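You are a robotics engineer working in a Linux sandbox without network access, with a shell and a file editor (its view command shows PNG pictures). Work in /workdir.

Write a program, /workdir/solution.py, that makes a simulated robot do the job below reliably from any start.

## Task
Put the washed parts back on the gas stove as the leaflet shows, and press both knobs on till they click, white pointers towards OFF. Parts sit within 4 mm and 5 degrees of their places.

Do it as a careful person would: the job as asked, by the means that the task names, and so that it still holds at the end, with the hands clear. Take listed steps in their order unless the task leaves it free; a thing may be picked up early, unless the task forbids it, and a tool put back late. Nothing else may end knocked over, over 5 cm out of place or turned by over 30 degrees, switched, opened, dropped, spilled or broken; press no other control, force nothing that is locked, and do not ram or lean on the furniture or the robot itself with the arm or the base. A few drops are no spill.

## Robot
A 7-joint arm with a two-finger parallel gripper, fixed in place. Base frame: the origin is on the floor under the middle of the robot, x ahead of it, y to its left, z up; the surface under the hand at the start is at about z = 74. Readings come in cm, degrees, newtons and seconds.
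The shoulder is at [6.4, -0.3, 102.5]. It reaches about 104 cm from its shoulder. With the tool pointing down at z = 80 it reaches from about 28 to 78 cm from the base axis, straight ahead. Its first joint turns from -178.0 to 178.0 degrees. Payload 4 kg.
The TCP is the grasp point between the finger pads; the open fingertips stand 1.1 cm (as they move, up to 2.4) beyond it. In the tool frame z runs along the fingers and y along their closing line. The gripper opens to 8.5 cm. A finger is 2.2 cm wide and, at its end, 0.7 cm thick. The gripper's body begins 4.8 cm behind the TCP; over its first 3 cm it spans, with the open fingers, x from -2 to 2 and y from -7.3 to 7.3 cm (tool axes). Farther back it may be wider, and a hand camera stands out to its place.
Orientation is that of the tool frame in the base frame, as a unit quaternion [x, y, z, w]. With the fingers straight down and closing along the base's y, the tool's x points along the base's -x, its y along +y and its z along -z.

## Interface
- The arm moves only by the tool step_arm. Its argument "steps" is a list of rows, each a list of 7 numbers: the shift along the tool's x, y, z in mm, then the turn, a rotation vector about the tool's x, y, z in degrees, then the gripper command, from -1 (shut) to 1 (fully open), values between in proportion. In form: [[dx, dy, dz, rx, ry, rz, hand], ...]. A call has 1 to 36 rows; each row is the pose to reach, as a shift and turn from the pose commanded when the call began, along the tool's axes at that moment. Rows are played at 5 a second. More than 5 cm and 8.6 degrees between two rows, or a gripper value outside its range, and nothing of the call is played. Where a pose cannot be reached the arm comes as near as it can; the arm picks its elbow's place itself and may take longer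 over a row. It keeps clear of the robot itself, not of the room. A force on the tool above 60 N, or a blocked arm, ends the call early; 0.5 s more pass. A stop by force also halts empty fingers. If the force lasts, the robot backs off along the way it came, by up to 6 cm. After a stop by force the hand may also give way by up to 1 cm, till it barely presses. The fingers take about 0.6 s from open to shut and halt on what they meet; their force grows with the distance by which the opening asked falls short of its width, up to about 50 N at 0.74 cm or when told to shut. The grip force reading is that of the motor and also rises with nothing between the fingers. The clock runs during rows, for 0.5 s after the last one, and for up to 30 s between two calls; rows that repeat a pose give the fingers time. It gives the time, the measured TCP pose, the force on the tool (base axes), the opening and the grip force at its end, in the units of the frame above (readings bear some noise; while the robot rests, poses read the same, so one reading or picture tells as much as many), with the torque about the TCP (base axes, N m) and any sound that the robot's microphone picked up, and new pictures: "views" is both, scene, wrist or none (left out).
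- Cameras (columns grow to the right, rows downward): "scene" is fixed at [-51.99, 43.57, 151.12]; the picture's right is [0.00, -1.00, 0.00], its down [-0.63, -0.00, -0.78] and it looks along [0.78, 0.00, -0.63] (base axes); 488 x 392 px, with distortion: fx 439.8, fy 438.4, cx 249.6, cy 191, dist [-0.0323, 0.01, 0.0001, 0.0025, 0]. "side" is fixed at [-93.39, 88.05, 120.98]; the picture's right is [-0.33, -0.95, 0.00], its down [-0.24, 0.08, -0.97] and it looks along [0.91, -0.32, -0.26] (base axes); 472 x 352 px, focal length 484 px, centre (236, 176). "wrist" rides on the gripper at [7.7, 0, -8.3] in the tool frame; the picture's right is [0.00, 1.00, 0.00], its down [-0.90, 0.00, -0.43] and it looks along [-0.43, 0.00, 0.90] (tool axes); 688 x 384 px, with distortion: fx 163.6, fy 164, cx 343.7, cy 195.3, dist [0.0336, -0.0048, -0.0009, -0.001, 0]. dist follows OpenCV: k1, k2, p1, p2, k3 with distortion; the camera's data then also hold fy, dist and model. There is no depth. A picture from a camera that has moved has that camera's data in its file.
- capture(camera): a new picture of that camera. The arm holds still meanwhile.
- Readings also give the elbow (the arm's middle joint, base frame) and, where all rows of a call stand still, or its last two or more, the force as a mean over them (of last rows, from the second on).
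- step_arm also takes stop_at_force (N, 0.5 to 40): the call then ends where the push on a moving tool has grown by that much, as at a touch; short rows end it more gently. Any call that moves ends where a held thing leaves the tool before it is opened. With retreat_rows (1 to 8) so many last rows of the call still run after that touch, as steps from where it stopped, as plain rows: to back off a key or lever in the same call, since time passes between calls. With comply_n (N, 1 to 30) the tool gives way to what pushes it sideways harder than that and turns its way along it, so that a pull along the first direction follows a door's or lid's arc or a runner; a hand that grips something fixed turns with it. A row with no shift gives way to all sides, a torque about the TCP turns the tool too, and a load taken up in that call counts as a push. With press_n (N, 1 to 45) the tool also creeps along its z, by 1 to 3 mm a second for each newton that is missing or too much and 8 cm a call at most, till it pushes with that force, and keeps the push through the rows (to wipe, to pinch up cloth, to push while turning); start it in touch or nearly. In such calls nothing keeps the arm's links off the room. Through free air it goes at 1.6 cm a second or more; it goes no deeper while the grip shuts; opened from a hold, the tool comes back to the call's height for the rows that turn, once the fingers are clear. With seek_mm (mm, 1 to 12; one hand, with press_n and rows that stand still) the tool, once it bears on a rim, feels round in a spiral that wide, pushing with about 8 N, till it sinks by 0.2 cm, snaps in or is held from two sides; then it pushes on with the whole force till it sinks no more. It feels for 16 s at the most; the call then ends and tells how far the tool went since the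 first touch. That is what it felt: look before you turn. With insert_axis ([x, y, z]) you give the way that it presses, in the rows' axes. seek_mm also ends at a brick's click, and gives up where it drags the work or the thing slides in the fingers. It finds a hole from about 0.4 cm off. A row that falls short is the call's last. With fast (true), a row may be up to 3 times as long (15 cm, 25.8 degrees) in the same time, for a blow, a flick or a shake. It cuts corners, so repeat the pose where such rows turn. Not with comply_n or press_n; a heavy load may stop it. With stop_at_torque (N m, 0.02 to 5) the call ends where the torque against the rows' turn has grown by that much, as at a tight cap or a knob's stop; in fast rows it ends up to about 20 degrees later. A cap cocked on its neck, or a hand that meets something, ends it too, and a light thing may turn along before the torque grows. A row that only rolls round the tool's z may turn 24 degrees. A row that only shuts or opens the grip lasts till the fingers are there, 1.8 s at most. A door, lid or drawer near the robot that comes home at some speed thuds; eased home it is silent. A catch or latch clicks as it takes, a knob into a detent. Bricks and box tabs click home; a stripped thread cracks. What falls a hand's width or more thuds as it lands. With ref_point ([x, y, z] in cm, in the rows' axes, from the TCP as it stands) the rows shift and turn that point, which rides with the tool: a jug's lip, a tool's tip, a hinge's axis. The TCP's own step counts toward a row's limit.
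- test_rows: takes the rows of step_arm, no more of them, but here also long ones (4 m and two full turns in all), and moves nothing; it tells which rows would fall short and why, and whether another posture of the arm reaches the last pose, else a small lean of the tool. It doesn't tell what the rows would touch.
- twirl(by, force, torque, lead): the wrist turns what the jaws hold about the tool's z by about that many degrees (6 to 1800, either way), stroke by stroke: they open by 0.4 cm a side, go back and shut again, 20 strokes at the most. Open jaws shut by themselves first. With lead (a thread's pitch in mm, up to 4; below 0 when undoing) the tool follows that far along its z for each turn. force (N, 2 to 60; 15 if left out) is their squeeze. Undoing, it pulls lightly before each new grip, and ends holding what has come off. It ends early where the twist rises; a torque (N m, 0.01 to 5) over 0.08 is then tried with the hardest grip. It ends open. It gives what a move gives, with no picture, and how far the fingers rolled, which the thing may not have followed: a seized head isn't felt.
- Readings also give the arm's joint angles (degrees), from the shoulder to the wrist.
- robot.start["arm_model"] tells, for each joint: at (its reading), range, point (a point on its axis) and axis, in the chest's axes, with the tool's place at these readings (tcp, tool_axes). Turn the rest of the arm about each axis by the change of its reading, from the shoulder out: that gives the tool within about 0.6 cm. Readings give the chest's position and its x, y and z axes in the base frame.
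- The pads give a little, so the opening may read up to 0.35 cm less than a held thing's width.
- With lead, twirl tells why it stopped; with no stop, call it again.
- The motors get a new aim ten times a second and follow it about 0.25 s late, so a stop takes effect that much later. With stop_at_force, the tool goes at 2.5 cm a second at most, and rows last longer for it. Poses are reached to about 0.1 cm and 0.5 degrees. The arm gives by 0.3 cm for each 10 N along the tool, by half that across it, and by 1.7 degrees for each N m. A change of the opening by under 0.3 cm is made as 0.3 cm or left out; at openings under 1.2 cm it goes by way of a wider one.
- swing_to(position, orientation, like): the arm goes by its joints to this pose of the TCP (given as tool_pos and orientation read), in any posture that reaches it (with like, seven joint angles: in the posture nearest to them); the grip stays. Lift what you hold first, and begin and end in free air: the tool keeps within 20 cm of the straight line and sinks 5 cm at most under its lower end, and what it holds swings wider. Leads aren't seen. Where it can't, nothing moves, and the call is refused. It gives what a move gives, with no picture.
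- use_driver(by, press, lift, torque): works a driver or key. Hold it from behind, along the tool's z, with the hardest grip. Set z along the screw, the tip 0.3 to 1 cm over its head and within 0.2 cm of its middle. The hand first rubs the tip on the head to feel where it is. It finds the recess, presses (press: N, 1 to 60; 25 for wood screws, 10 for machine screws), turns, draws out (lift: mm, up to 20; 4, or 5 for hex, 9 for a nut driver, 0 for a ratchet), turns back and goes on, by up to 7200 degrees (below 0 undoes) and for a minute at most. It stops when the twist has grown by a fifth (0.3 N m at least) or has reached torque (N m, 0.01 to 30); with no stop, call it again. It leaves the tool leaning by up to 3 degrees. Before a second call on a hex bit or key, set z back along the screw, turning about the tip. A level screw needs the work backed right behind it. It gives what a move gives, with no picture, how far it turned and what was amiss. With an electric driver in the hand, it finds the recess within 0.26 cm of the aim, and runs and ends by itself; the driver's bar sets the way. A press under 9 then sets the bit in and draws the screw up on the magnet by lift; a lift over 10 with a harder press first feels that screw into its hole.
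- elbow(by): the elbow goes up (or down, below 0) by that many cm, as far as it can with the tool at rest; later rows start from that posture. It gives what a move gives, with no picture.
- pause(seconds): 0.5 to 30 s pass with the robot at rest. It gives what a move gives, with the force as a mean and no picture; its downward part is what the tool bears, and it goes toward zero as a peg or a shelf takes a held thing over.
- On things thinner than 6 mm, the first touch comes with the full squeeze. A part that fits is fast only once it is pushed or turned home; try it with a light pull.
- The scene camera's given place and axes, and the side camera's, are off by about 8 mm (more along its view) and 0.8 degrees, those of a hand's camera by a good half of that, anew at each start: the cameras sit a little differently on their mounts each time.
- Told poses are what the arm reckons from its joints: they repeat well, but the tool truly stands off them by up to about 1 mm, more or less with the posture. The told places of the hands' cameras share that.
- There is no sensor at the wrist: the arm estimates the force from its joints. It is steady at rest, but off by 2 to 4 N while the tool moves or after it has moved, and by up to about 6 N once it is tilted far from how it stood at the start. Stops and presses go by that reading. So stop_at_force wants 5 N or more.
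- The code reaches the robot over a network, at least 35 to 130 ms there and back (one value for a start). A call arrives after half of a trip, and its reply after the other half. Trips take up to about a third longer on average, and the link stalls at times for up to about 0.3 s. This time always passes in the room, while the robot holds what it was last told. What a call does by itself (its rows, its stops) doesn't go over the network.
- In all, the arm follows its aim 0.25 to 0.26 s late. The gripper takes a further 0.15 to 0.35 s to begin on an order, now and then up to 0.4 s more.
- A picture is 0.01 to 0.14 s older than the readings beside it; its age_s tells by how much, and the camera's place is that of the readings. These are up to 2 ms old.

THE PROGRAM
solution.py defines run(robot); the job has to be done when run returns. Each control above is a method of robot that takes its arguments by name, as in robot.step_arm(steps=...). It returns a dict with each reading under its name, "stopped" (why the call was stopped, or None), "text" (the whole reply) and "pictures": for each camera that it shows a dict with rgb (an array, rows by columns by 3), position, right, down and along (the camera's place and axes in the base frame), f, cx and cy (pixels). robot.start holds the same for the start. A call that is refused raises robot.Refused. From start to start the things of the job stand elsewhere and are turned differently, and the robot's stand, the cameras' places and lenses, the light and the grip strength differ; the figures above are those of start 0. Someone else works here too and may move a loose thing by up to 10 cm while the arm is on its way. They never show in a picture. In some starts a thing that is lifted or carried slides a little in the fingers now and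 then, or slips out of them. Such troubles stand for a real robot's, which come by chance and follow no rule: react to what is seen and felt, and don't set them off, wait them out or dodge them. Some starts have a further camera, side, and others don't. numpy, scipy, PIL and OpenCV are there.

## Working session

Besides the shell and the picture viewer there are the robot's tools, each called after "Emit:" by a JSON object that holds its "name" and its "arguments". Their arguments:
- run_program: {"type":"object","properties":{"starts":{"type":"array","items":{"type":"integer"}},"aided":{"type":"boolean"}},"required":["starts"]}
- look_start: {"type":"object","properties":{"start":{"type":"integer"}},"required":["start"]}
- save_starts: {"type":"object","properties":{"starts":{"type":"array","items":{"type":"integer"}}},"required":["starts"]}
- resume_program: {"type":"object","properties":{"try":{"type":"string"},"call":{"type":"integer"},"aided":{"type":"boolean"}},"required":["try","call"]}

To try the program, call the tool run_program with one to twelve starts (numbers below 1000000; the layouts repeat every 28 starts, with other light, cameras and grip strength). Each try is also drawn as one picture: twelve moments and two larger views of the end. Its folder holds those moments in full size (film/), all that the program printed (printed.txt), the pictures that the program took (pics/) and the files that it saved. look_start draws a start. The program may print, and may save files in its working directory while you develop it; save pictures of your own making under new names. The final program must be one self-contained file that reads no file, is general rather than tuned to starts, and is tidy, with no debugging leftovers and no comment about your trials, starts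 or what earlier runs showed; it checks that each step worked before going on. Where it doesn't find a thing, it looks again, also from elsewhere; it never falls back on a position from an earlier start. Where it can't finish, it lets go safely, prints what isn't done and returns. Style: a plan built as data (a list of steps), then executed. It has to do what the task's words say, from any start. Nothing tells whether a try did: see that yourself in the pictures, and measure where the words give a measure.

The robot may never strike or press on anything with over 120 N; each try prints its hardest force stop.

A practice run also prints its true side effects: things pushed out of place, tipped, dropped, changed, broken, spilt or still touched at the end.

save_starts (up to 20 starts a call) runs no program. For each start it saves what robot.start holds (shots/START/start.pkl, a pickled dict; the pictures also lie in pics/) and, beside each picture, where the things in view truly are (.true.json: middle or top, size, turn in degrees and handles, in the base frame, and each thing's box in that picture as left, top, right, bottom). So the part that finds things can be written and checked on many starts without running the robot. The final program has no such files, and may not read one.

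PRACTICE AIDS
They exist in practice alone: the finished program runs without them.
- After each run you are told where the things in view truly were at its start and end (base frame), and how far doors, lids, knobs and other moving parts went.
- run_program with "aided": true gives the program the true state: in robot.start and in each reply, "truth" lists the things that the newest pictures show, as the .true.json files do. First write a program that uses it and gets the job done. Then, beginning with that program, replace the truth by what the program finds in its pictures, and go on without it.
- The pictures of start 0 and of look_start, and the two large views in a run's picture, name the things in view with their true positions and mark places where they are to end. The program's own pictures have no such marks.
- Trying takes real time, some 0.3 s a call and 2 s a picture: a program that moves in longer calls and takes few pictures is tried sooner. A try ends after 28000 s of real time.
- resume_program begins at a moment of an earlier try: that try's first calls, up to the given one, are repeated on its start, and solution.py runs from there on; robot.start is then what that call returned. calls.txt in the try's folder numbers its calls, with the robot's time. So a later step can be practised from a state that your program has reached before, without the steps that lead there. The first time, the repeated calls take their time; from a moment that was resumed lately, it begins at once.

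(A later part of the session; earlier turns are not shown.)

```bash
cd /workdir && wc -l src/*.py && cat src/a_head.py src/e_job.py
```

```text
  289 src/a_head.py
  373 src/b_vision.py
  155 src/c_arm.py
  281 src/d_plan.py
  317 src/e_job.py
 1415 total
"""Puts the washed parts back on the gas stove, in the leaflet's order.

The hand camera is first calibrated on the two burner stubs. Then each step of
PLAN is carried out alike: find the part, grasp it, measure how it sits in the
fingers, lower it onto its seat by feel, let go and check it from above.

Lengths are in cm, angles in degrees, forces in newtons. A pose is a position
and a rotation matrix; a part's pose is that of the middle of its underside.
"""
from collections import namedtuple

import cv2
import numpy as np
from scipy.optimize import least_squares
from scipy.spatial.transform import Rotation

# ------------------------------------------------------------------ the plan

# Seats are given in the stove's frame: origin on the glass midway between the
# burners, x to the cook's right, y to the back, where OFF is printed.
Step = namedtuple("Step", "title part seat")
PLAN = [
    Step("left drip tray", "large tray", (-13.5, 0, 0.1)),
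    Step("right drip tray", "small tray", (13.5, 0, 0.1)),
    Step("left burner cup", "large cup", (-13.5, 0, 0.9)),
    Step("right burner cup", "small cup", (13.5, 0, 0.9)),
    Step("left brass ring", "large ring", (-13.5, 0, 2.7)),
    Step("right brass ring", "small ring", (13.5, 0, 2.7)),
    Step("left burner cap", "large cap", (-13.5, 0, 3.8)),
    Step("right burner cap", "small cap", (13.5, 0, 3.8)),
    Step("left pan support", "large support", (-13.5, 0, 0)),
    Step("right pan support", "small support", (13.5, 0, 0)),
    Step("left knob", "knob", (-4.2, -11.87, 0.15)),
    Step("right knob", "knob", (4.2, -11.87, 0.15)),
]

# The stove: its glass (middle and half sizes), its height over the counter,
# and the rims of its two burner stubs (middle, inner and outer radius).
GLASS_MIDDLE, GLASS_HALF = np.array([0, -2.0, 0]), np.array([25, 13.5])
STOVE_HEIGHT = 7.75
STUBS = [((-13.5, 0, 1.8), 1.89, 2.33), ((13.5, 0, 1.8), 1.27, 1.76)]
SPINDLE_TOP = 1.3
COUNTER_GUESS = 74.0

# The arm: its shoulder, and the lengths from there to elbow, wrist and TCP.
SHOULDER = np.array([6.0, 0.0, 102.5])
UPPER_ARM, FOREARM, HAND = 42.1, 31.4, 30.95
CAMERA_ON_TOOL = np.array([7.75, 0, -8.35])
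OPEN = 8.5


class Stuck(Exception):
    """The job cannot go on."""


class Trouble(Exception):
    """Something did not go as it should, and may be tried again."""


class Dropped(Trouble):
    """The part has slipped out of the fingers."""


# ------------------------------------------------------------------ geometry

X, Y, UP = np.eye(3)


def unit(v):
    return v / np.linalg.norm(v, axis=-1, keepdims=True)


def wrap(angle, period=360):
    return (angle + period / 2) % period - period / 2


def heading(angle):
    a = np.radians(angle)
    return np.stack([np.cos(a), np.sin(a), 0 * a], -1)


def bearing(v):
    return np.degrees(np.arctan2(v[1], v[0]))


def apart(a, b):
    """Distance as seen from above."""
    return np.hypot(a[..., 0] - b[..., 0], a[..., 1] - b[..., 1])


def turn(axis, angle=1.0):
    return cv2.Rodrigues(np.radians(angle) * np.asarray(axis, float))[0]


def rotvec(matrix):
    return Rotation.from_matrix(matrix).as_rotvec(degrees=True)


def angle_between(a, b):
    return np.linalg.norm(rotvec(a @ b.T))


def box_corners(xs, ys, zs):
    return np.array([(x, y, z) for x in xs for y in ys for z in zs], float)


class Pose:
    def __init__(self, p, R=np.eye(3)):
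        self.p, self.R = np.array(p, float), R

    def __call__(self, points):
        return np.asarray(points, float) @ self.R.T + self.p

    def __mul__(self, other):
        return Pose(self(other.p), self.R @ other.R)

    def __add__(self, shift):
        return Pose(self.p + shift, self.R)

    def inverse(self):
        return Pose(-self.p @ self.R, self.R.T)

    def local(self, points):
        return (np.asarray(points, float) - self.p) @ self.R

    @property
    def yaw(self):
        return bearing(self.R[:, 0])

    @property
    def tilt(self):
        return np.degrees(np.arccos(np.clip(self.R[2, 2], -1, 1)))


def flat(p, yaw=0.0):
    return Pose(p, turn(UP, yaw))


def spun(pose, angle):
    """The pose, turned about its own z."""
    return pose * flat((0, 0, 0), angle)


def pointing_down(yaw, lean=0.0):
    """Tool axes with the camera's side towards yaw, the fingers leant that way."""
    return turn(UP, yaw) @ turn(X, 180) @ turn(Y, lean)


# ------------------------------------------------------- the shapes of things

def fingertip(opening):
    """How far the fingertips stand beyond the TCP."""
    return np.sqrt(5.6 ** 2 - (opening / 2 - 0.5) ** 2) - 3.07 - 0.01 * (8.5 - opening)


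def hand_pieces(opening):
    """The gripper as convex pieces, each a set of corners in the tool frame."""
    tip, y = fingertip(opening), opening / 2
    pieces = [box_corners((-2, 2), (-3.8, 3.8), (-5.0, -10))]
    for side in (-1, 1):
        knuckle = box_corners((-1.4, 1.4), (side * y, side * (y + 3.1)), (tip - 4.2, tip - 5.4))
        elbow = box_corners((-1.9, 1.9), (side * 1.0, side * (5.9 + y / 3)), (-6.0 - y / 4, -8.5))
        pieces += [box_corners((-1.1, 1.1), (side * y, side * (y + 0.75)), (tip, tip - 4.2)),
                   box_corners((-0.8, 0.8), (side * (y + 0.7), side * (y + 1.4)), (tip - 0.6, tip - 4.2)),
                   np.vstack([knuckle, elbow])]
    return pieces


WRIST_PIECES = [box_corners((6.5, 10.3), (-1.5, 1.5), (-8.0, -12)),
                box_corners((-5.2, -2), (-1.8, 1.8), (-7.8, -12.5)),
                box_corners((3.5, 8), (-4.6, 4.6), (-12.5, -18)),
                box_corners((-3.5, 3.5), (-3.5, 3.5), (-10, -22)),
                box_corners((-4.5, 4.5), (-4.5, 4.5), (-22, -35))]

# Cross-sections (radius, height) of the large parts, and which of their
# corners show as rims. A small part is 0.6 less in every radius.
SECTIONS = {
    "tray": ([(2.64, 0), (5.92, 0), (6.52, 1.55), (6.38, 1.58), (5.93, 0.27), (2.62, 0.35)], [0, 1, 2, 4, 5]),
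    "cup": ([(1.4, 0), (1.68, 0), (1.8, 0.9), (2.95, 0.9), (2.95, 2.4), (2.4, 2.4), (2.3, 1.8), (1.38, 1.43)],
            [0, 1, 2, 3, 4, 5, 6, 7]),
    "ring": ([(1.88, 0), (2.15, 0), (2.28, 0.6), (3.38, 0.6), (3.4, 1.05), (3.1, 1.8), (1.86, 1.8)],
             [0, 1, 2, 3, 4, 5, 6]),
    "cap": ([(0, 0), (1.62, 0), (1.75, 0.6), (2.85, 0.6), (2.87, 1.45), (0, 1.6)], [1, 2, 3, 4]),
    "support": ([(6.98, 0), (7.25, 0), (7.25, 1.3), (6.8, 1.3)], [0, 1, 2, 3]),
    "knob": ([(0, 1.2), (0.3, 1.2), (0.4, 0), (1.8, 0), (1.8, 0.15), (1.65, 0.35), (1.6, 2.1), (1.48, 2.2),
              (0, 2.2)], [2, 3, 4, 6]),
}
COLOURS = {"tray": "steel", "cup": "steel", "ring": "brass", "cap": "black", "support": "black", "knob": "black"}
PRONG = [(7.1, 1.15), (8.0, 1.15), (7.88, 6.8), (2.8, 6.8), (2.8, 6.25), (7.05, 5.65)]
PRONG_HALF = 0.2
POINTER = [(0.1, -0.19), (1.43, -0.19), (1.43, 0.19), (0.1, 0.19)]

# The rims that show from straight above, by which a part is first recognised.
TOP_RIMS = {"tray": [2, 4, 5], "cup": [4, 5, 7], "ring": [4, 6], "cap": [4], "support": [2, 0], "knob": [6, 4]}


def along_polygon(corners, spacing):
    """Points spread along a closed polygon's sides, and the sides' directions."""
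    points, directions = [], []
    for a, b in zip(corners, np.roll(corners, -1, 0)):
        n = max(1, int(np.linalg.norm(b - a) / spacing))
        points.append(a + (b - a) * ((np.arange(n) + 0.5) / n)[:, None])
        directions.append(np.tile(unit(b - a), (n, 1)))
    return np.vstack(points), np.vstack(directions)


class Shape:
    """A part as a solid, with the edges that a camera may see on it."""
    CELL = 0.02

    def __init__(self, name):
        self.name, self.kind = name, name.split()[-1]
        self.less = 0.6 if name.startswith("small") else 0.0
        section, rims = SECTIONS[self.kind]
        self.section = self._sized(section)
        self.prong = self._sized(PRONG) if self.kind == "support" else None
        self.radius, self.height = (self.section if self.prong is None else self.prong).max(0)
        self.period = {"support": 90, "knob": 360}.get(self.kind)
        self.body = self._raster(self.section)
        edges = []
        for r, z in self.section[rims]:
            angles = np.linspace(0, 360, int(12 + 15 * min(r, 5)), endpoint=False)
            edges.append((r * heading(angles) + z * UP, heading(angles + 90)))
        if self.kind == "knob":
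            edges.append(along_polygon(np.c_[POINTER, np.full(4, self.height)], 0.1))
        if self.kind == "support":
            self.plate = self._raster(self.prong)
            for side in (-PRONG_HALF, PRONG_HALF):
                points, directions = along_polygon(np.insert(self.prong, 1, side, axis=1), 0.5)
                edges += [(points @ turn(UP, a), directions @ turn(UP, a)) for a in (0, 90, 180, 270)]
        self.points, self.tangents = (np.vstack(e) for e in zip(*edges))
        self.middle = UP * self.height / 2
        self.core = (np.argwhere(self.body)[::97, ::-1] - (0, 5)) * self.CELL
        self.core = self.core[:, :1] * heading(137.5 * np.arange(len(self.core))) + self.core[:, 1:] * UP
        walls = [(a, b) for a, b in zip(self.section, self.section[1:]) if b[1] - a[1] > 0.4]
        self.walls = np.array([(*(a + (b - a) * t), (b[0] - a[0]) / (b[1] - a[1]))
                               for a, b in walls for t in np.arange(0.15, b[1] - a[1], 0.3) / (b[1] - a[1])])

    def lowest(self, pose):
        return pose(self.points)[:, 2].min()

    def resting(self, axes, spot):
        """The pose in which the part, turned that way, touches a level floor with its middle over spot."""
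        offset = axes @ self.middle
        return Pose(spot - [offset[0], offset[1], (self.points @ axes[2]).min()], axes)

    def _sized(self, section):
        return np.array([(max(r - self.less, 0), z) for r, z in section])

    def _raster(self, section):
        image = np.zeros((400, 450), np.uint8)
        cv2.fillPoly(image, [np.round(section / self.CELL).astype(np.int32) + (0, 5)], 1)
        return cv2.erode(image, np.ones((3, 3))) > 0

    def _within(self, raster, r, z):
        return raster[np.clip(z / self.CELL + 5.5, 0, 399).astype(int), np.clip(r / self.CELL + 0.5, 0, 449).astype(int)]

    def contains(self, points):
        x, y, z = np.moveaxis(points, -1, 0)
        inside = self._within(self.body, np.hypot(x, y), z)
        if self.kind == "support":
            x, y = np.abs(x), np.abs(y)
            inside |= (np.minimum(x, y) < PRONG_HALF - 0.02) & self._within(self.plate, np.maximum(x, y), z)
        return inside

    def flanks(self, eye):
        """The points, with their directions, where sight lines graze the part's outer walls."""
        r, z, slope = self.walls.T
        cosine = (r + slope * (eye[2] - z)) / (np.hypot(*eye[:2]) + 1e-6)
        r, z, slope, cosine = (np.tile(v[np.abs(cosine) < 0.95], 2) for v in (r, z, slope, cosine))
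        out = heading(bearing(eye) + np.degrees(np.arccos(cosine)) * np.repeat((1, -1), len(r) // 2))
        return r[:, None] * out + z[:, None] * UP, unit(slope[:, None] * out + UP)

    def edges_from(self, eye):
        """The edge points that show from an eye in the part's frame. A black part shows mainly by its outline."""
        points, tangents = (np.vstack(pair) for pair in zip((self.points, self.tangents), self.flanks(eye)))
        reach = np.geomspace(0.08, 2 * self.radius, 160 if self.kind == "support" else 40)
        rays = unit(eye - points)[:, None] * reach[:, None]
        shown = ~self.contains(points[:, None] + rays).any(1)
        if COLOURS[self.kind] == "black":
            marks = {"support": False, "cap": apart(points, UP) < self.radius - 0.5,
                     "knob": (points[:, 2] > 2) | (apart(points, UP) < 1)}[self.kind]
            shown &= marks | ~self.contains(points[:, None] - rays).any(1)
        return points[shown], tangents[shown]


SHAPES = {step.part: Shape(step.part) for step in PLAN}


# ------------------------------------------------------------------- the job

# The places, in the stove's frame, from over which the counter is surveyed.
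SURVEY = [(-40, 2, 0), (-42, -14, 0), (0, -18, 0), (42, -14, 0), (40, 2, 0)]
ATTEMPTS = 12


def sunk_in(shape, pose, goal):
    """Whether a part is down in its seat, rather than on the seat's rim."""
    return pose.p[2] - goal.p[2] < 0.55 * min(handling(shape).entry, 1.0)


def seated(shape, pose, goal):
    off = goal.inverse() * pose
    return (sunk_in(shape, pose, goal) and apart(pose.p, goal.p) < 0.4 and off.tilt < 5
            and (not shape.period or abs(wrap(off.yaw, shape.period)) < 3.5))


class Job:
    def __init__(self, robot):
        self.arm, self.start = Arm(robot), robot.start["pictures"]
        self.room = None
        self.shape = None   # the part that is being worked on
        self.held = None    # its pose in the tool's frame, while it is held
        self.origin = None  # the pose from which it was taken
        self.astray = None  # where it was let go or touched, so that it may now lie any way up

    # Getting about and looking

    def travel(self, goal):
        arm = self.arm
        body = hand_points(max(arm.opening, (arm.hand + 1) * OPEN / 2))
        if self.held is not None:
            body = np.vstack([body, self.held(outline_points(self.shape))])
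        arm.move(self.room.route(arm.tool, goal, body, 3.5 if self.held is None else 2.0))

    def look_from(self, point, height, lean=0):
        self.travel(self.room.viewpoint(point, height, lean))
        self.arm.straighten()
        if self.arm.opening < OPEN - 0.5:
            self.arm.grip(OPEN)
        return self.arm.look()

    def look_round(self, point, height):
        """Three pictures of a place, from its left, from behind it and from its right."""
        angle = bearing(point - SHOULDER)
        return [self.look_from(point + share * height * heading(angle + side), height)
                for side, share in ((90, 0.45), (0, 0.3), (-90, 0.45))]

    def find_stove(self):
        arm = self.arm
        stove = guess_stove([View(self.start["scene"]), View(self.start["wrist"], tool=arm.tool)])
        angle = bearing(stove.p - SHOULDER)
        arm.swing(Pose(SHOULDER + 46 * heading(angle), pointing_down(angle)))
        for height in (30, 38, 24):
            arm.move(arc(arm.tool, viewpoint(stove(GLASS_MIDDLE - 5 * Y), height)))
            stove, views = guess_stove([arm.look()]), []
            for pose in calibration_poses(stove):
                arm.move(arc(arm.tool, pose))
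                views.append(arm.look())
            try:
                arm.mount, stove = calibrate(views, stove)
                self.room = Room(stove)
                return
            except Trouble:
                continue
        raise Stuck("the stove was not found")

    def inspect(self, point, height, lean=0):
        """Looks at the counter from over a point, and brings the list of loose parts up to date."""
        room = self.room
        view = self.look_from(np.array([*point[:2], room.counter]), height, lean)
        free = view.without(room.stove(GLASS_MIDDLE + box_corners((-25, 25), (-13.5, 13.5), (0, -7))), 1)
        found = scan(view, room.counter, free)

        def outdated(old):
            plain = view.at(free, old.pose(outline_points(old.shape))).mean() > 0.9
            return ((plain and apart(old.middle, view.camera.p) < 0.7 * height)
                    or any(overlap(old, new) and new.score > old.score - 0.15 for new in found))

        kept = [old for old in room.loose if not outdated(old)]
        room.loose = kept + [new for new in found if not any(overlap(old, new) for old in kept)]
        return found

    def survey(self):
        for place in SURVEY:
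            self.inspect(self.room.stove(place), 36, 15 if place[1] > 0 else 0)
        self.room.extend_top()

    def find_standing(self, seat):
        """The pose of the part from a fresh close look where it was last seen, or None."""
        room, shape = self.room, self.shape
        for _ in range(3):
            known = [s for s in room.loose if s.shape is shape]
            if not known:
                break
            old = min(known, key=lambda s: apart(s.middle, seat.p) / 100 - min(s.score, 0.85))
            for new in self.inspect(old.middle, 18 + 1.5 * shape.radius):
                if new.shape is shape and apart(new.middle, old.middle) < 3:
                    return new.pose
            room.forget(old.middle)
        return None

    def search(self, first):
        """The pose of the part, however it lies: it is sought round the given places first, then everywhere."""
        room, shape = self.room, self.shape
        for point in first + list(room.stove(SURVEY + [GLASS_MIDDLE])):
            views = self.look_round(room.floor_under(point), 24 + shape.radius)
            guesses = ranked(max(sweep(views, shape, spot, 3, 0.3), key=lambda guess: guess[0])
                             for spot in room.resting_places(point, 18))
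            guesses = [pose for pose in guesses if has_colour(views, shape, pose) and not room.accounts_for(shape, pose)]
            for guess in guesses[:2]:
                floor = room.floor_under(guess(shape.middle))
                pose = identify(self.look_round(floor, 15 + shape.radius), shape, floor)
                if pose is not None and not room.accounts_for(shape, pose):
                    room.loose.append(Sighting(shape, pose))
                    self.astray = pose(shape.middle)
                    return pose
        raise Stuck(f"the {shape.name} was not found")

    def locate(self, seat):
        if self.astray is not None:
            self.room.forget(self.astray)
            return self.search([self.astray])
        last_seen = [s.middle for s in self.room.loose if s.shape is self.shape]
        pose = self.find_standing(seat)
        if pose is None:
            self.survey()
            pose = self.find_standing(seat)
        return pose or self.search(last_seen)

    # Handling a part

    def tool_for(self, pose):
        """The tool pose that puts the held part there."""
        return pose * self.held.inverse()

    def take(self, part, grasp):
        """Grasps the part and lifts it a little."""
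        arm, shape, h = self.arm, self.shape, handling(self.shape)
        middle = part(shape.middle)
        arm.set_opening(h.opening)
        self.travel(backed_off(part * grasp))
        spin = 2 if shape.period and part.tilt < 10 else 0
        part, score = fit([arm.look()], shape, part, (0.2, 0.2, 0, 0, 0, spin))
        if score < MATCH * GOOD_SCORE[shape.kind] and self.astray is None:
            raise Trouble("it is no longer where it was seen")
        self.room.forget(middle)
        self.astray = middle
        if score < 0.25:
            raise Trouble("it is no longer where it was seen")
        arm.settle(backed_off(part * grasp))
        if not arm.feel(part * grasp, 0.5, 9):
            arm.line(backed_off(arm.tool))
            raise Trouble("the fingers met something on their way down")
        arm.settle(part * grasp)
        arm.grip(0)
        if not max(h.width - 0.45, h.width / 2) < arm.opening < h.width + 0.45:
            self.release(max(h.opening, arm.opening + 1))
            raise Trouble("the fingers did not close on it")
        self.held, self.origin = arm.tool.inverse() * part, part
        arm.line(arm.tool + 2.5 * UP)
        self.measure_held()

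    def measure_held(self, least=1.0):
        """Looks at how the part sits in the fingers, and takes note if it has slid by more than the least."""
        arm, shape = self.arm, self.shape
        if arm.opening < handling(shape).width / 2:
            raise Dropped("the fingers are empty")
        before, pivot = arm.tool * self.held, arm.tool(UP * (fingertip(arm.opening) - 0.5))
        spread = (0.15, 0.05, 0.15, 2, 3, 1) if shape.kind == "tray" else (0.15, 0.02, 0.15, 0.3, 3, 0.3)
        views = [arm.look()]
        pose = fit(views, shape, before, spread, arm.tool.R, pivot)[0]
        if max(np.linalg.norm(pose.p - before.p) / 0.25, angle_between(pose.R, before.R) / 4) < least:
            pose = before
        if shape.kind == "knob" and pose.tilt < 45:
            pose = with_pointer(views, shape, pose) or pose
        self.held = arm.tool.inverse() * pose

    def release(self, opening, back_off=BACK_OFF):
        arm = self.arm
        self.astray = arm.tool.p if self.held is None else (arm.tool * self.held)(self.shape.middle)
        self.held = None
        arm.grip(opening)
        arm.line(within_reach(backed_off(arm.tool, back_off)))

    def set_down(self, goal):
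        """Stands the held part on the counter, and leaves it room to settle."""
        self.travel(self.tool_for(goal + 1.5 * UP))
        self.arm.feel(self.tool_for(goal + -0.6 * UP), 0.15, 6)
        h = handling(self.shape)
        self.release(h.opening if goal.tilt < 10 else h.width + 3, 6)

    def insert(self, goal):
        """Lowers the held part onto its seat; where it meets the rim, it feels round for the hole."""
        arm, shape, h = self.arm, self.shape, handling(self.shape)
        self.travel(self.tool_for(goal + UP * (h.entry + 1.0)))
        for least in (1.0, 0.0, 0.0):
            self.measure_held(least)
            arm.settle(self.tool_for(goal + UP * (h.entry + 0.4)))
            arm.feel(self.tool_for(goal + -0.6 * UP), 0.15, 7)
            if least == 0 and not sunk_in(shape, arm.tool * self.held, goal):
                arm.press(10, seek_mm=4)
            if sunk_in(shape, arm.tool * self.held, goal):
                return
            arm.line(self.tool_for(goal + UP * (h.entry + 1.0)))
        raise Trouble("it does not go onto its seat")

    def click_on(self, goal):
        """Presses a knob with the closed fingertips, harder each time, till it clicks."""
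        arm = self.arm
        top = Pose(goal.p + UP * (self.shape.height + fingertip(0)), pointing_down(arm.tool.yaw))
        arm.grip(0)
        arm.line(top + 2 * UP)
        arm.settle(top + 0.8 * UP)
        arm.feel(top + -0.5 * UP, 0.15, 7)
        for force in (18, 30, 45):
            if "snap" not in arm.heard:
                arm.press(force)
        arm.line(top + 3 * UP)
        if "snap" not in arm.heard:
            raise Trouble("it does not click")

    def check(self, goal):
        """Looks from three sides whether the part lies on its seat."""
        shape, fitted = self.shape, self.room.fitted
        fitted.append(Sighting(shape, goal))
        try:
            views = self.look_round(goal.p, 16)
        finally:
            fitted.pop()
        pose, score = fit(views, shape, goal, (0.15, 0.15, 0.15, 2, 2, 2 if shape.period else 0))
        if shape.kind == "knob":
            pose = with_pointer(views, shape, pose)
        if pose is None or score < 0.25 or not seated(shape, pose, goal):
            raise Trouble("it does not lie on its seat")
        fitted.append(Sighting(shape, goal))
        self.astray = None

    def attempt(self, seat):
        """Brings the part onto its seat, or else only nearer to upright; tells whether it is fitted."""
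        room, shape, part = self.room, self.shape, self.locate(seat)
        rise = 7 if shape.kind == "support" else 3.5
        direct = choose_grasp(room, shape, part, seat_turns(shape, seat), rise) if part.tilt < 45 else None
        choice = direct or choose_turn(room, shape, part)
        if choice is None:
            raise Stuck(f"the {shape.name} lies where the fingers cannot get at it")
        grasp, goal = choice
        self.take(part, grasp)
        if not direct:
            self.set_down(goal)
            return False
        self.arm.heard = ""
        self.insert(goal)
        self.release(handling(shape).opening)
        if shape.kind == "knob":
            self.click_on(goal)
        self.check(goal)
        return True

    def empty_hand(self):
        """After a mishap, puts back what is still held; failing that, lowers it by feel where it is."""
        arm = self.arm
        for way in (lambda: self.set_down(self.origin), self.lower_here):
            if self.held is not None:
                try:
                    way()
                except Dropped:
                    self.let_fall()
                except (Trouble, arm.robot.Refused):
                    continue

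    def lower_here(self):
        self.arm.feel(self.arm.tool + UP * (self.room.counter - self.arm.tool.p[2]), 0.4, 6)
        self.release(handling(self.shape).opening)

    def let_fall(self):
        """Notes where a part has slipped out, and lifts the hand clear of it."""
        arm = self.arm
        self.astray, self.held = (arm.tool * self.held)(self.shape.middle), None
        arm.grip(handling(self.shape).opening)
        arm.line(within_reach(arm.tool + UP * (2 * self.shape.radius + 2)))

    def do(self, step):
        self.shape, seat = SHAPES[step.part], self.room.stove * flat(step.seat, 90)
        for _ in range(ATTEMPTS):
            try:
                if self.attempt(seat):
                    return
            except Dropped as trouble:
                print(f"{step.title}: {trouble}")
                self.let_fall()
            except (Trouble, self.arm.robot.Refused) as trouble:
                print(f"{step.title}: {trouble}")
                self.empty_hand()
        raise Stuck(f"the {step.title} could not be fitted")

    def withdraw(self):
        if self.room is not None:
            self.travel(self.room.viewpoint(self.room.stove(GLASS_MIDDLE - 10 * Y), 32))


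def run(robot):
    job, steps = Job(robot), list(PLAN)
    try:
        job.find_stove()
        job.survey()
        while steps:
            job.do(steps[0])
            steps.pop(0)
        print("All parts are back on the stove.")
    except (Stuck, Trouble, robot.Refused) as trouble:
        print(f"Stopped: {trouble}. Not done: {', '.join(step.title for step in steps)}.")
    try:
        job.withdraw()
    except (Trouble, robot.Refused) as trouble:
        print(f"The hand could not be drawn back: {trouble}.")
```

```bash
cd /workdir && cat src/b_vision.py
```

```text
# -------------------------------------------------------------------- vision

class View:
    """A picture with its camera. mount is how the camera truly sits, against how it is said to."""

    def __init__(self, picture, mount=np.zeros(6), tool=None, opening=8.5):
        self.picture, self.tool = picture, tool
        self.rgb = picture["rgb"].astype(np.float32)
        self.grey = self.rgb.mean(2)
        white = np.median(self.rgb[self.grey >= np.percentile(self.grey, 70)], 0)
        self.rgb *= white.mean() / white
        u, _, v = np.linalg.svd(np.stack([picture[k] for k in ("right", "down", "along")], 1))
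        self.said = Pose(picture["position"], u @ v)
        self.remount(mount)
        self.free = np.zeros(self.grey.shape, np.float32)
        self.free[2:-2, 2:-2] = 1
        self._slopes = {}
        if tool is not None:
            for piece in hand_pieces(opening):
                self.free = self.without(tool(piece), 2 if mount.any() else 9)

    def remount(self, mount):
        self.camera = self.said * Pose(mount[:3], turn(mount[3:]))

    def without(self, corners, margin):
        """The mask of usable pixels, less those that a convex body covers."""
        points = (corners[:, None] + (corners[None] - corners[:, None]) * np.linspace(0, 1, 9)[:, None, None, None])
        points = points.reshape(-1, 3)
        points = points[self.camera.local(points)[:, 2] > 0.3]
        mask = self.free.copy()
        if len(points):
            hull = cv2.convexHull(self.project(points).clip(-3000, 3000).astype(np.int32))
            cv2.fillConvexPoly(mask, hull, 0)
            cv2.polylines(mask, [hull], True, 0, 2 * margin)
        return mask

    def project(self, points):
        c = self.picture
        q = self.camera.local(points)
        depth = np.maximum(q[..., 2], 1e-3)
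        x, y = q[..., 0] / depth, q[..., 1] / depth
        k1, k2, p1, p2, k3 = c.get("dist", np.zeros(5))
        r = np.minimum(x * x + y * y, 7)
        gain = 1 + r * (k1 + r * (k2 + r * k3))
        return np.stack([c["cx"] + c["f"] * (x * gain + 2 * p1 * x * y + p2 * (r + 2 * x * x)),
                         c["cy"] + c.get("fy", c["f"]) * (y * gain + p1 * (r + 2 * y * y) + 2 * p2 * x * y)], -1)

    def at(self, image, points):
        """The image's values where these points appear; zero outside it."""
        pixels = self.project(points).clip(-9, 9999).astype(np.float32)
        values = cv2.remap(image, pixels.reshape(-1, pixels.shape[-2], 2), None, cv2.INTER_LINEAR)
        return values.reshape(pixels.shape[:-1] + image.shape[2:])

    def slopes(self, blur):
        """Edge strength and direction (as a doubled angle), scaled by the strongest edge nearby."""
        if blur not in self._slopes:
            smooth = cv2.GaussianBlur(np.sqrt(self.rgb + 10), (0, 0), blur)
            gx, gy = cv2.Scharr(smooth, -1, 1, 0) / 32, cv2.Scharr(smooth, -1, 0, 1) / 32
            size = np.sqrt((gx * gx + gy * gy).mean(2)) + 1e-6
            scale = cv2.GaussianBlur(cv2.dilate(size, np.ones((7, 7))), (0, 0), 1.5) + 0.12 / blur
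            field = np.dstack([size * size, (gx * gx - gy * gy).mean(2), 2 * (gx * gy).mean(2)])
            self._slopes[blur] = field * (self.free / size / scale)[..., None]
        return self._slopes[blur]


def grid(centre, half, cell):
    steps = np.arange(-round(half / cell), round(half / cell) + 1) * cell
    return centre + steps[None, :, None] * X + steps[:, None, None] * Y


def peak(scores):
    return np.unravel_index(np.argmax(scores), scores.shape)


def band_mean(image, inner, outer, cell):
    offsets = grid(np.zeros(3), outer + cell, cell)
    r = apart(offsets, np.zeros(3))
    kernel = np.clip((outer - r) / cell + 0.5, 0, 1) * (np.clip((r - inner) / cell + 0.5, 0, 1) if inner else 1)
    return cv2.filter2D(image, -1, (kernel / kernel.sum()).astype(np.float32))


def ramp(value, bad, good):
    return np.clip((value - bad) / (good - bad), 0, 1)


def guess_stove(views):
    """The likeliest pose of the stove: a dark oblong on a light ground, its front towards the robot."""
    places = grid(np.array([*SHOULDER[:2], COUNTER_GUESS + STOVE_HEIGHT]), 130, 1.0)
    dark = np.zeros(places.shape[:2], np.float32)
    for view in views:
        seen = view.at(view.free, places)
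        ratio = view.at(view.grey, places) / np.percentile(view.grey, 85)
        dark += seen * (2 * ramp(ratio, 0.6, 0.35) - 1) / len(views)
    offsets, distance = grid(np.zeros(3), 34, 1.0), apart(places, SHOULDER)
    best = (-np.inf, None)
    for yaw in range(0, 180, 2):
        outside = (np.abs(offsets @ turn(UP, yaw))[..., :2] - GLASS_HALF).max(-1)
        inner, border = (outside < 0) * (1.0 + 2 * (outside > -3)), (outside > 0) & (outside < 3)
        scores = cv2.filter2D(dark, -1, (inner / inner.sum() - border / border.sum()).astype(np.float32))
        scores[(distance < 35) | (distance > 95)] = -9
        if scores.max() > best[0]:
            middle = places[peak(scores)]
            facing = heading(yaw + 90) @ (middle - SHOULDER) > 0
            best = (scores.max(), flat(middle, yaw if facing else yaw + 180) * Pose(-GLASS_MIDDLE))
    return best[1]


def find_stub(view, centre, inner, outer, reach):
    """Where a stub's bright rim lies, within reach of centre and at that height, or None."""
    cell, half = 0.05, outer + 0.6
    if view.at(view.free, centre + outer * heading(np.arange(0, 360, 15))).min() < 1:
        return None
    r = apart(grid(centre, half, cell), centre)
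    template = cv2.GaussianBlur(((r > inner) & (r < outer)).astype(np.float32), (0, 0), 1.5)
    scores = cv2.matchTemplate(view.at(view.grey, grid(centre, half + reach, cell)), template, cv2.TM_CCOEFF_NORMED)
    if scores.max() < 0.6:
        return None
    centre = centre + cell * (np.array([*peak(scores)[::-1], 0]) - (X + Y) * (len(scores) - 1) / 2)
    rays, steps = heading(np.arange(0, 360, 7.5)), np.arange(-0.3, 0.301, 0.02)
    for _ in range(3):
        rows, misses = [], []
        for radius, sign in ((inner, 1), (outer, -1)):
            rise = sign * np.gradient(view.at(view.grey, centre + rays[:, None] * (radius + steps)[:, None]), axis=1)
            weight = np.maximum(rise - 0.5 * rise.max(1, keepdims=True), 0) + 1e-9
            rows.append(np.c_[rays[:, :2], np.full(len(rays), sign), np.ones(len(rays))])
            misses.append(weight @ steps / weight.sum(1))
        rows, misses = np.vstack(rows), np.concatenate(misses)
        shift = least_squares(lambda x: rows @ x - misses, np.zeros(4), loss="soft_l1", f_scale=0.03).x
        centre = centre + [shift[0], shift[1], 0]
    return centre


def calibrate(views, stove):
    """Finds the camera's mount and the stove's pose from many views of the stubs."""
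    def residuals(x):
        for view in views:
            view.remount(x[:6])
        pose = flat(x[6:9], x[9])
        return np.concatenate([view.project(pose(stub)) - pixel for view, stub, pixel in seen] + [x[:6] * 0.3])

    x = np.r_[np.zeros(6), stove.p, stove.yaw]
    for reach in (2.0, 0.8, 0.5):
        seen = []
        for view in views:
            for stub, inner, outer in STUBS:
                centre = find_stub(view, flat(x[6:9], x[9])(stub), inner, outer, reach)
                if centre is not None:
                    seen.append((view, stub, view.project(centre)))
        if len(seen) < 10:
            raise Trouble("the burner stubs showed in too few pictures")
        x = least_squares(residuals, x, loss="soft_l1", f_scale=0.3).x
        error = np.percentile(np.abs(residuals(x)), 80)
    if error > 0.8:
        raise Trouble("the pictures of the burner stubs disagree")
    return x[:6], flat(x[6:9], x[9])


def edge_scores(view, points, tangents, blur, variants=None):
    """For each edge point, or each slightly moved variant of it, how well an edge of the picture runs through it."""
    u, v = unit(view.project(points + 0.02 * tangents) - view.project(points) + 1e-9).T
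    found = view.at(view.slopes(blur), points if variants is None else variants)
    return 0.25 * found[..., 0] - 0.75 * (found[..., 1] * (u * u - v * v) + found[..., 2] * (2 * u * v))


def shown_edges(view, shape, pose):
    """A part's edge points that the picture shows, and their directions; none if it shows too few."""
    points, tangents = shape.edges_from(pose.local(view.camera.p))
    usable = view.at(view.free, pose(points)) > 0.5
    usable &= usable.mean() > 0.3
    return pose(points[usable]), tangents[usable] @ pose.R.T


def evidence(views, shape, pose, blur=0.7, shifts=np.zeros((1, 3))):
    """How much the pictures speak for a pose, at each shift: every stretch of edge counts once, for or against."""
    total = np.zeros(len(shifts))
    for view in views:
        points, tangents = shown_edges(view, shape, pose)
        if len(points):
            pixels = view.project(points)
            crowd = np.exp(-((pixels[:, None] - pixels) ** 2).sum(-1) / 12).sum(1)
            total += (edge_scores(view, points, tangents, blur, points + shifts[:, None]) - 0.25) @ (1 / crowd)
    return total


def fit(views, shape, pose, spread, axes=np.eye(3), pivot=None):
    """Moves a part's pose till its edges lie on those of the pictures, and tells how well they do.

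    spread is how far it may plausibly shift along and turn about the axes."""
    spread, rng = np.array(spread, float), np.random.default_rng(0)
    pivot = pose(shape.middle) if pivot is None else pivot
    mean, root, best = np.zeros(6), np.eye(6), pose
    for blur in (2.0, 2.0, 1.2, 1.2, 1.2, 0.7, 0.7, 0.7, 0.7, 0.7):
        tries = mean + rng.normal(size=(50 * np.count_nonzero(spread), 6)) @ root
        turns = Rotation.from_rotvec(-(tries * spread)[:, 3:] @ axes.T, degrees=True).as_matrix()
        places = (pivot + (tries * spread)[:, :3] @ axes.T)[:, None]
        scores = []
        for view in views:
            points, tangents = shown_edges(view, shape, best)
            if len(points):
                variants = (pose(best.local(points)) - pivot) @ turns + places
                scores.append(edge_scores(view, points, tangents, blur, variants))
        if not scores:
            return pose, 0.0
        scores = np.hstack(scores).mean(1) - 0.002 * (tries[:, spread > 0] ** 2).sum(1)
        top = tries[np.argsort(-scores)[:len(tries) // 10]]
        mean = top.mean(0)
        root = np.linalg.cholesky(1.5 * np.cov(top.T) + 0.1 * root.T @ root).T
        spin = turn(axes @ (mean * spread)[3:])
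        best = Pose(pivot + spin @ (pose.p - pivot) + axes @ (mean * spread)[:3], spin @ pose.R)
    return best, float(scores.max())


def pointer_angle(view, shape, pose):
    """The angle of a knob's white pointer in the knob's frame, or None where it does not show."""
    angles, along, across = np.arange(0, 360, 3.0), np.linspace(0.35, 1.2, 12), np.linspace(-0.45, 0.45, 31)
    light = view.at(view.grey, pose(heading(angles)[:, None] * along[:, None] + UP * shape.height)).mean(1)
    light = sum(np.roll(light, k) for k in range(-2, 3))
    if light.max() < 1.25 * (np.median(light) + 1):
        return None
    stripe = flat(UP * shape.height, angles[np.argmax(light)])
    for _ in range(3):
        light = view.at(view.grey, (pose * stripe)(along[:, None, None] * X + across[:, None] * Y))
        weight = np.maximum(light - 0.3 * light.max(1, keepdims=True) - 0.7 * light.min(1, keepdims=True), 1e-6)
        slope, offset = np.polyfit(along, weight @ across / weight.sum(1), 1)
        stripe = stripe * flat(offset * Y, np.degrees(np.arctan(slope)))
    return stripe.yaw


def with_pointer(views, shape, pose):
    """A knob's pose, turned about its axis as its pointer shows; None where it does not show."""
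    angles = [angle for angle in (pointer_angle(view, shape, pose) for view in views) if angle is not None]
    return spun(pose, angles[0] + np.median(wrap(np.subtract(angles, angles[0])))) if angles else None


def measure(view, shape, centre):
    """The pose of a part that stands upright near centre, and the score of the match."""
    pose, slack, spin = flat(centre), 0.3, 0
    if shape.kind == "support":
        pose = max((spun(pose, yaw) for yaw in range(0, 90, 3)), key=lambda p: evidence([view], shape, p, 2.0)[0])
        spin = 2
    if shape.kind == "knob":
        pose = with_pointer([view], shape, fit([view], shape, pose, (slack, slack, 0, 0, 0, 0))[0])
        if pose is None:
            return flat(centre), 0.0
        slack, spin = 0.08, 2
    return fit([view], shape, pose, (slack, slack, 0, 0, 0, spin))


class Sighting:
    """A part where it was seen, with the upright cylinder that holds it. The score is about 1 for a clear match."""

    def __init__(self, shape, pose, score=1.0):
        self.shape, self.pose, self.score = shape, pose, score
        self.middle, points = pose(shape.middle), pose(shape.points)
        self.radius, self.top = apart(points, self.middle).max(), points[:, 2].max()


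GOOD_SCORE = {"tray": 0.5, "cup": 0.48, "ring": 0.58, "cap": 0.8, "support": 0.62, "knob": 0.58}
MATCH = 0.65


def scan(view, floor, free):
    """The parts that stand on the level floor below the camera, best match first."""
    height = view.camera.p[2] - floor
    cell = np.clip(height / 170, 0.12, 0.25)
    places = grid(np.array([*view.camera.p[:2], floor]), min(1.1 * height + 8, 42), cell)
    layers, found = {}, []

    def layer(z):
        z = round(z * 2) / 2
        if z not in layers:
            rgb = view.at(view.rgb, places + z * UP)
            smooth = cv2.GaussianBlur(np.sqrt(rgb + 10), (0, 0), 1.0)
            gx, gy = cv2.Scharr(smooth, -1, 1, 0) / 32, cv2.Scharr(smooth, -1, 0, 1) / 32
            seen = view.at(free, places + z * UP)
            gain = seen / ((gx * gx + gy * gy).mean(2) + 0.07 ** 2)
            layers[z] = (gain * (gx * gx - gy * gy).mean(2), gain * 2 * (gx * gy).mean(2), seen,
                         rgb.mean(2) + 1, (rgb[..., 0] - rgb[..., 2]) / (rgb[..., 0] + rgb[..., 2] + 10))
        return layers[z]

    def rim_score(r, z):
        offsets = grid(np.zeros(3), r + 2 * cell, cell)
        angle = 2 * np.arctan2(offsets[..., 1], offsets[..., 0])
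        kernel = np.maximum(1 - np.abs(apart(offsets, np.zeros(3)) - r) / cell, 0)
        return sum(cv2.filter2D(field, -1, (kernel * wave(angle) / kernel.sum()).astype(np.float32))
                   for field, wave in zip(layer(z), (np.cos, np.sin)))

    for shape in SHAPES.values():
        rims = shape.section[TOP_RIMS[shape.kind]]
        (outer, z), inner = rims[0], rims[-1][0]
        _, _, seen, grey, yellow = layer(z)
        if shape.kind in ("cap", "knob"):
            inner = 0
        shade = band_mean(grey, inner, outer - 0.1, cell) / band_mean(grey, outer + 0.6, outer + 1.4, cell)
        brass = ramp(band_mean(yellow, inner, outer - 0.1, cell), 0.10, 0.19)
        if shape.kind == "ring":
            colour = brass
        elif shape.kind in ("tray", "cup"):
            colour = (1 - brass) * ramp(shade, 0.45, 0.6)
        else:
            colour = (1 - brass) * ramp(shade, 0.9, 0.7)
        scores = np.mean([rim_score(*rim) for rim in rims], 0) * colour
        scores *= (band_mean(seen, 0, outer, cell) > 0.75) & (apart(places, view.camera.p) < 1.1 * height)
        for _ in range(3):
            index = peak(scores)
            if scores[index] < 0.3:
                break
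            pose, score = measure(view, shape, places[index])
            found.append(Sighting(shape, pose, score * colour[index] / GOOD_SCORE[shape.kind]))
            scores[apart(places, places[index]) < shape.radius] = 0
    kept = []
    for new in sorted(found, key=lambda s: -s.score):
        if new.score > MATCH and not any(overlap(new, old) for old in kept):
            kept.append(new)
    return kept


def overlap(a, b):
    """Whether two sightings claim the same spot."""
    return apart(a.middle, b.middle) < 0.7 * (a.radius + b.radius)


ATTITUDES = [turn(UP, 360 * k / count) @ turn(Y, tilt)
             for tilt, count in ((0, 1), (180, 1), (25, 6), (50, 10), (72, 12), (95, 12), (125, 8), (155, 5))
             for k in range(count)]


def sweep(views, shape, spot, half, cell):
    """For each attitude, the evidence and the likeliest pose of a part that lies so on a level floor near spot."""
    shifts, found = grid(np.zeros(3), half, cell).reshape(-1, 3), []
    for axes in ATTITUDES:
        pose = shape.resting(axes, spot)
        totals = evidence(views, shape, pose, 1.2, shifts)
        found.append((totals.max(), pose + shifts[totals.argmax()]))
    return found


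def ranked(options):
    """The things of (merit, thing) pairs, best first."""
    return [thing for _, thing in sorted(options, key=lambda option: -option[0])]


def has_colour(views, shape, pose):
    """Whether the pictures show the part's own colour there."""
    samples = [view.at(view.rgb, pose(shape.core))[view.at(view.free, pose(shape.core)) > 0.5]
               / np.percentile(view.grey, 90) for view in views]
    red, green, blue = np.median(np.vstack(samples), 0) if sum(map(len, samples)) else np.zeros(3)
    if red - blue > 0.15 * (red + blue):
        return COLOURS[shape.kind] == "brass"
    return {"black": 0 < green < 0.68, "steel": green > 0.33, "brass": False}[COLOURS[shape.kind]]


def refine(views, shape, pose):
    """The exact pose of a part that lies roughly so, turned any way about its own axis, and its score."""
    if shape.period:
        options = [spun(pose, angle) for angle in range(0, shape.period, 6)]
        pose = max(options, key=lambda option: evidence(views, shape, option, 1.2)[0])
    tilt = min(8, 25 / shape.radius)
    return fit(views, shape, pose, (0.2, 0.2, 0.2, tilt, tilt, 2 if shape.period else 0), pose.R)


def identify(views, shape, floor):
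    """The pose of a part that lies, any way up, on or a little over a point of the floor; or None."""
    guesses = [guess for z in range(6) for guess in sweep(views, shape, floor + z * UP, 1.6, 0.2)]
    fits = [refine(views, shape, pose) for pose in [pose for _, pose in guesses[:2]] + ranked(guesses)[:6]]
    fits = [pose for pose, score in fits if score > 0.32 and shape.lowest(pose) > floor[2] - 0.3]
    if not fits:
        return None
    pose = max(fits, key=lambda option: evidence(views, shape, option)[0])
    if min(pose.tilt, 180 - pose.tilt) < 6 and shape.lowest(pose) < floor[2] + 0.3:
        level = turn(UP, pose.yaw) @ turn(X, 180 * round(pose.tilt / 180))
        pose = shape.resting(level, np.array([*pose(shape.middle)[:2], floor[2]]))
    return pose if has_colour(views, shape, pose) else None
```

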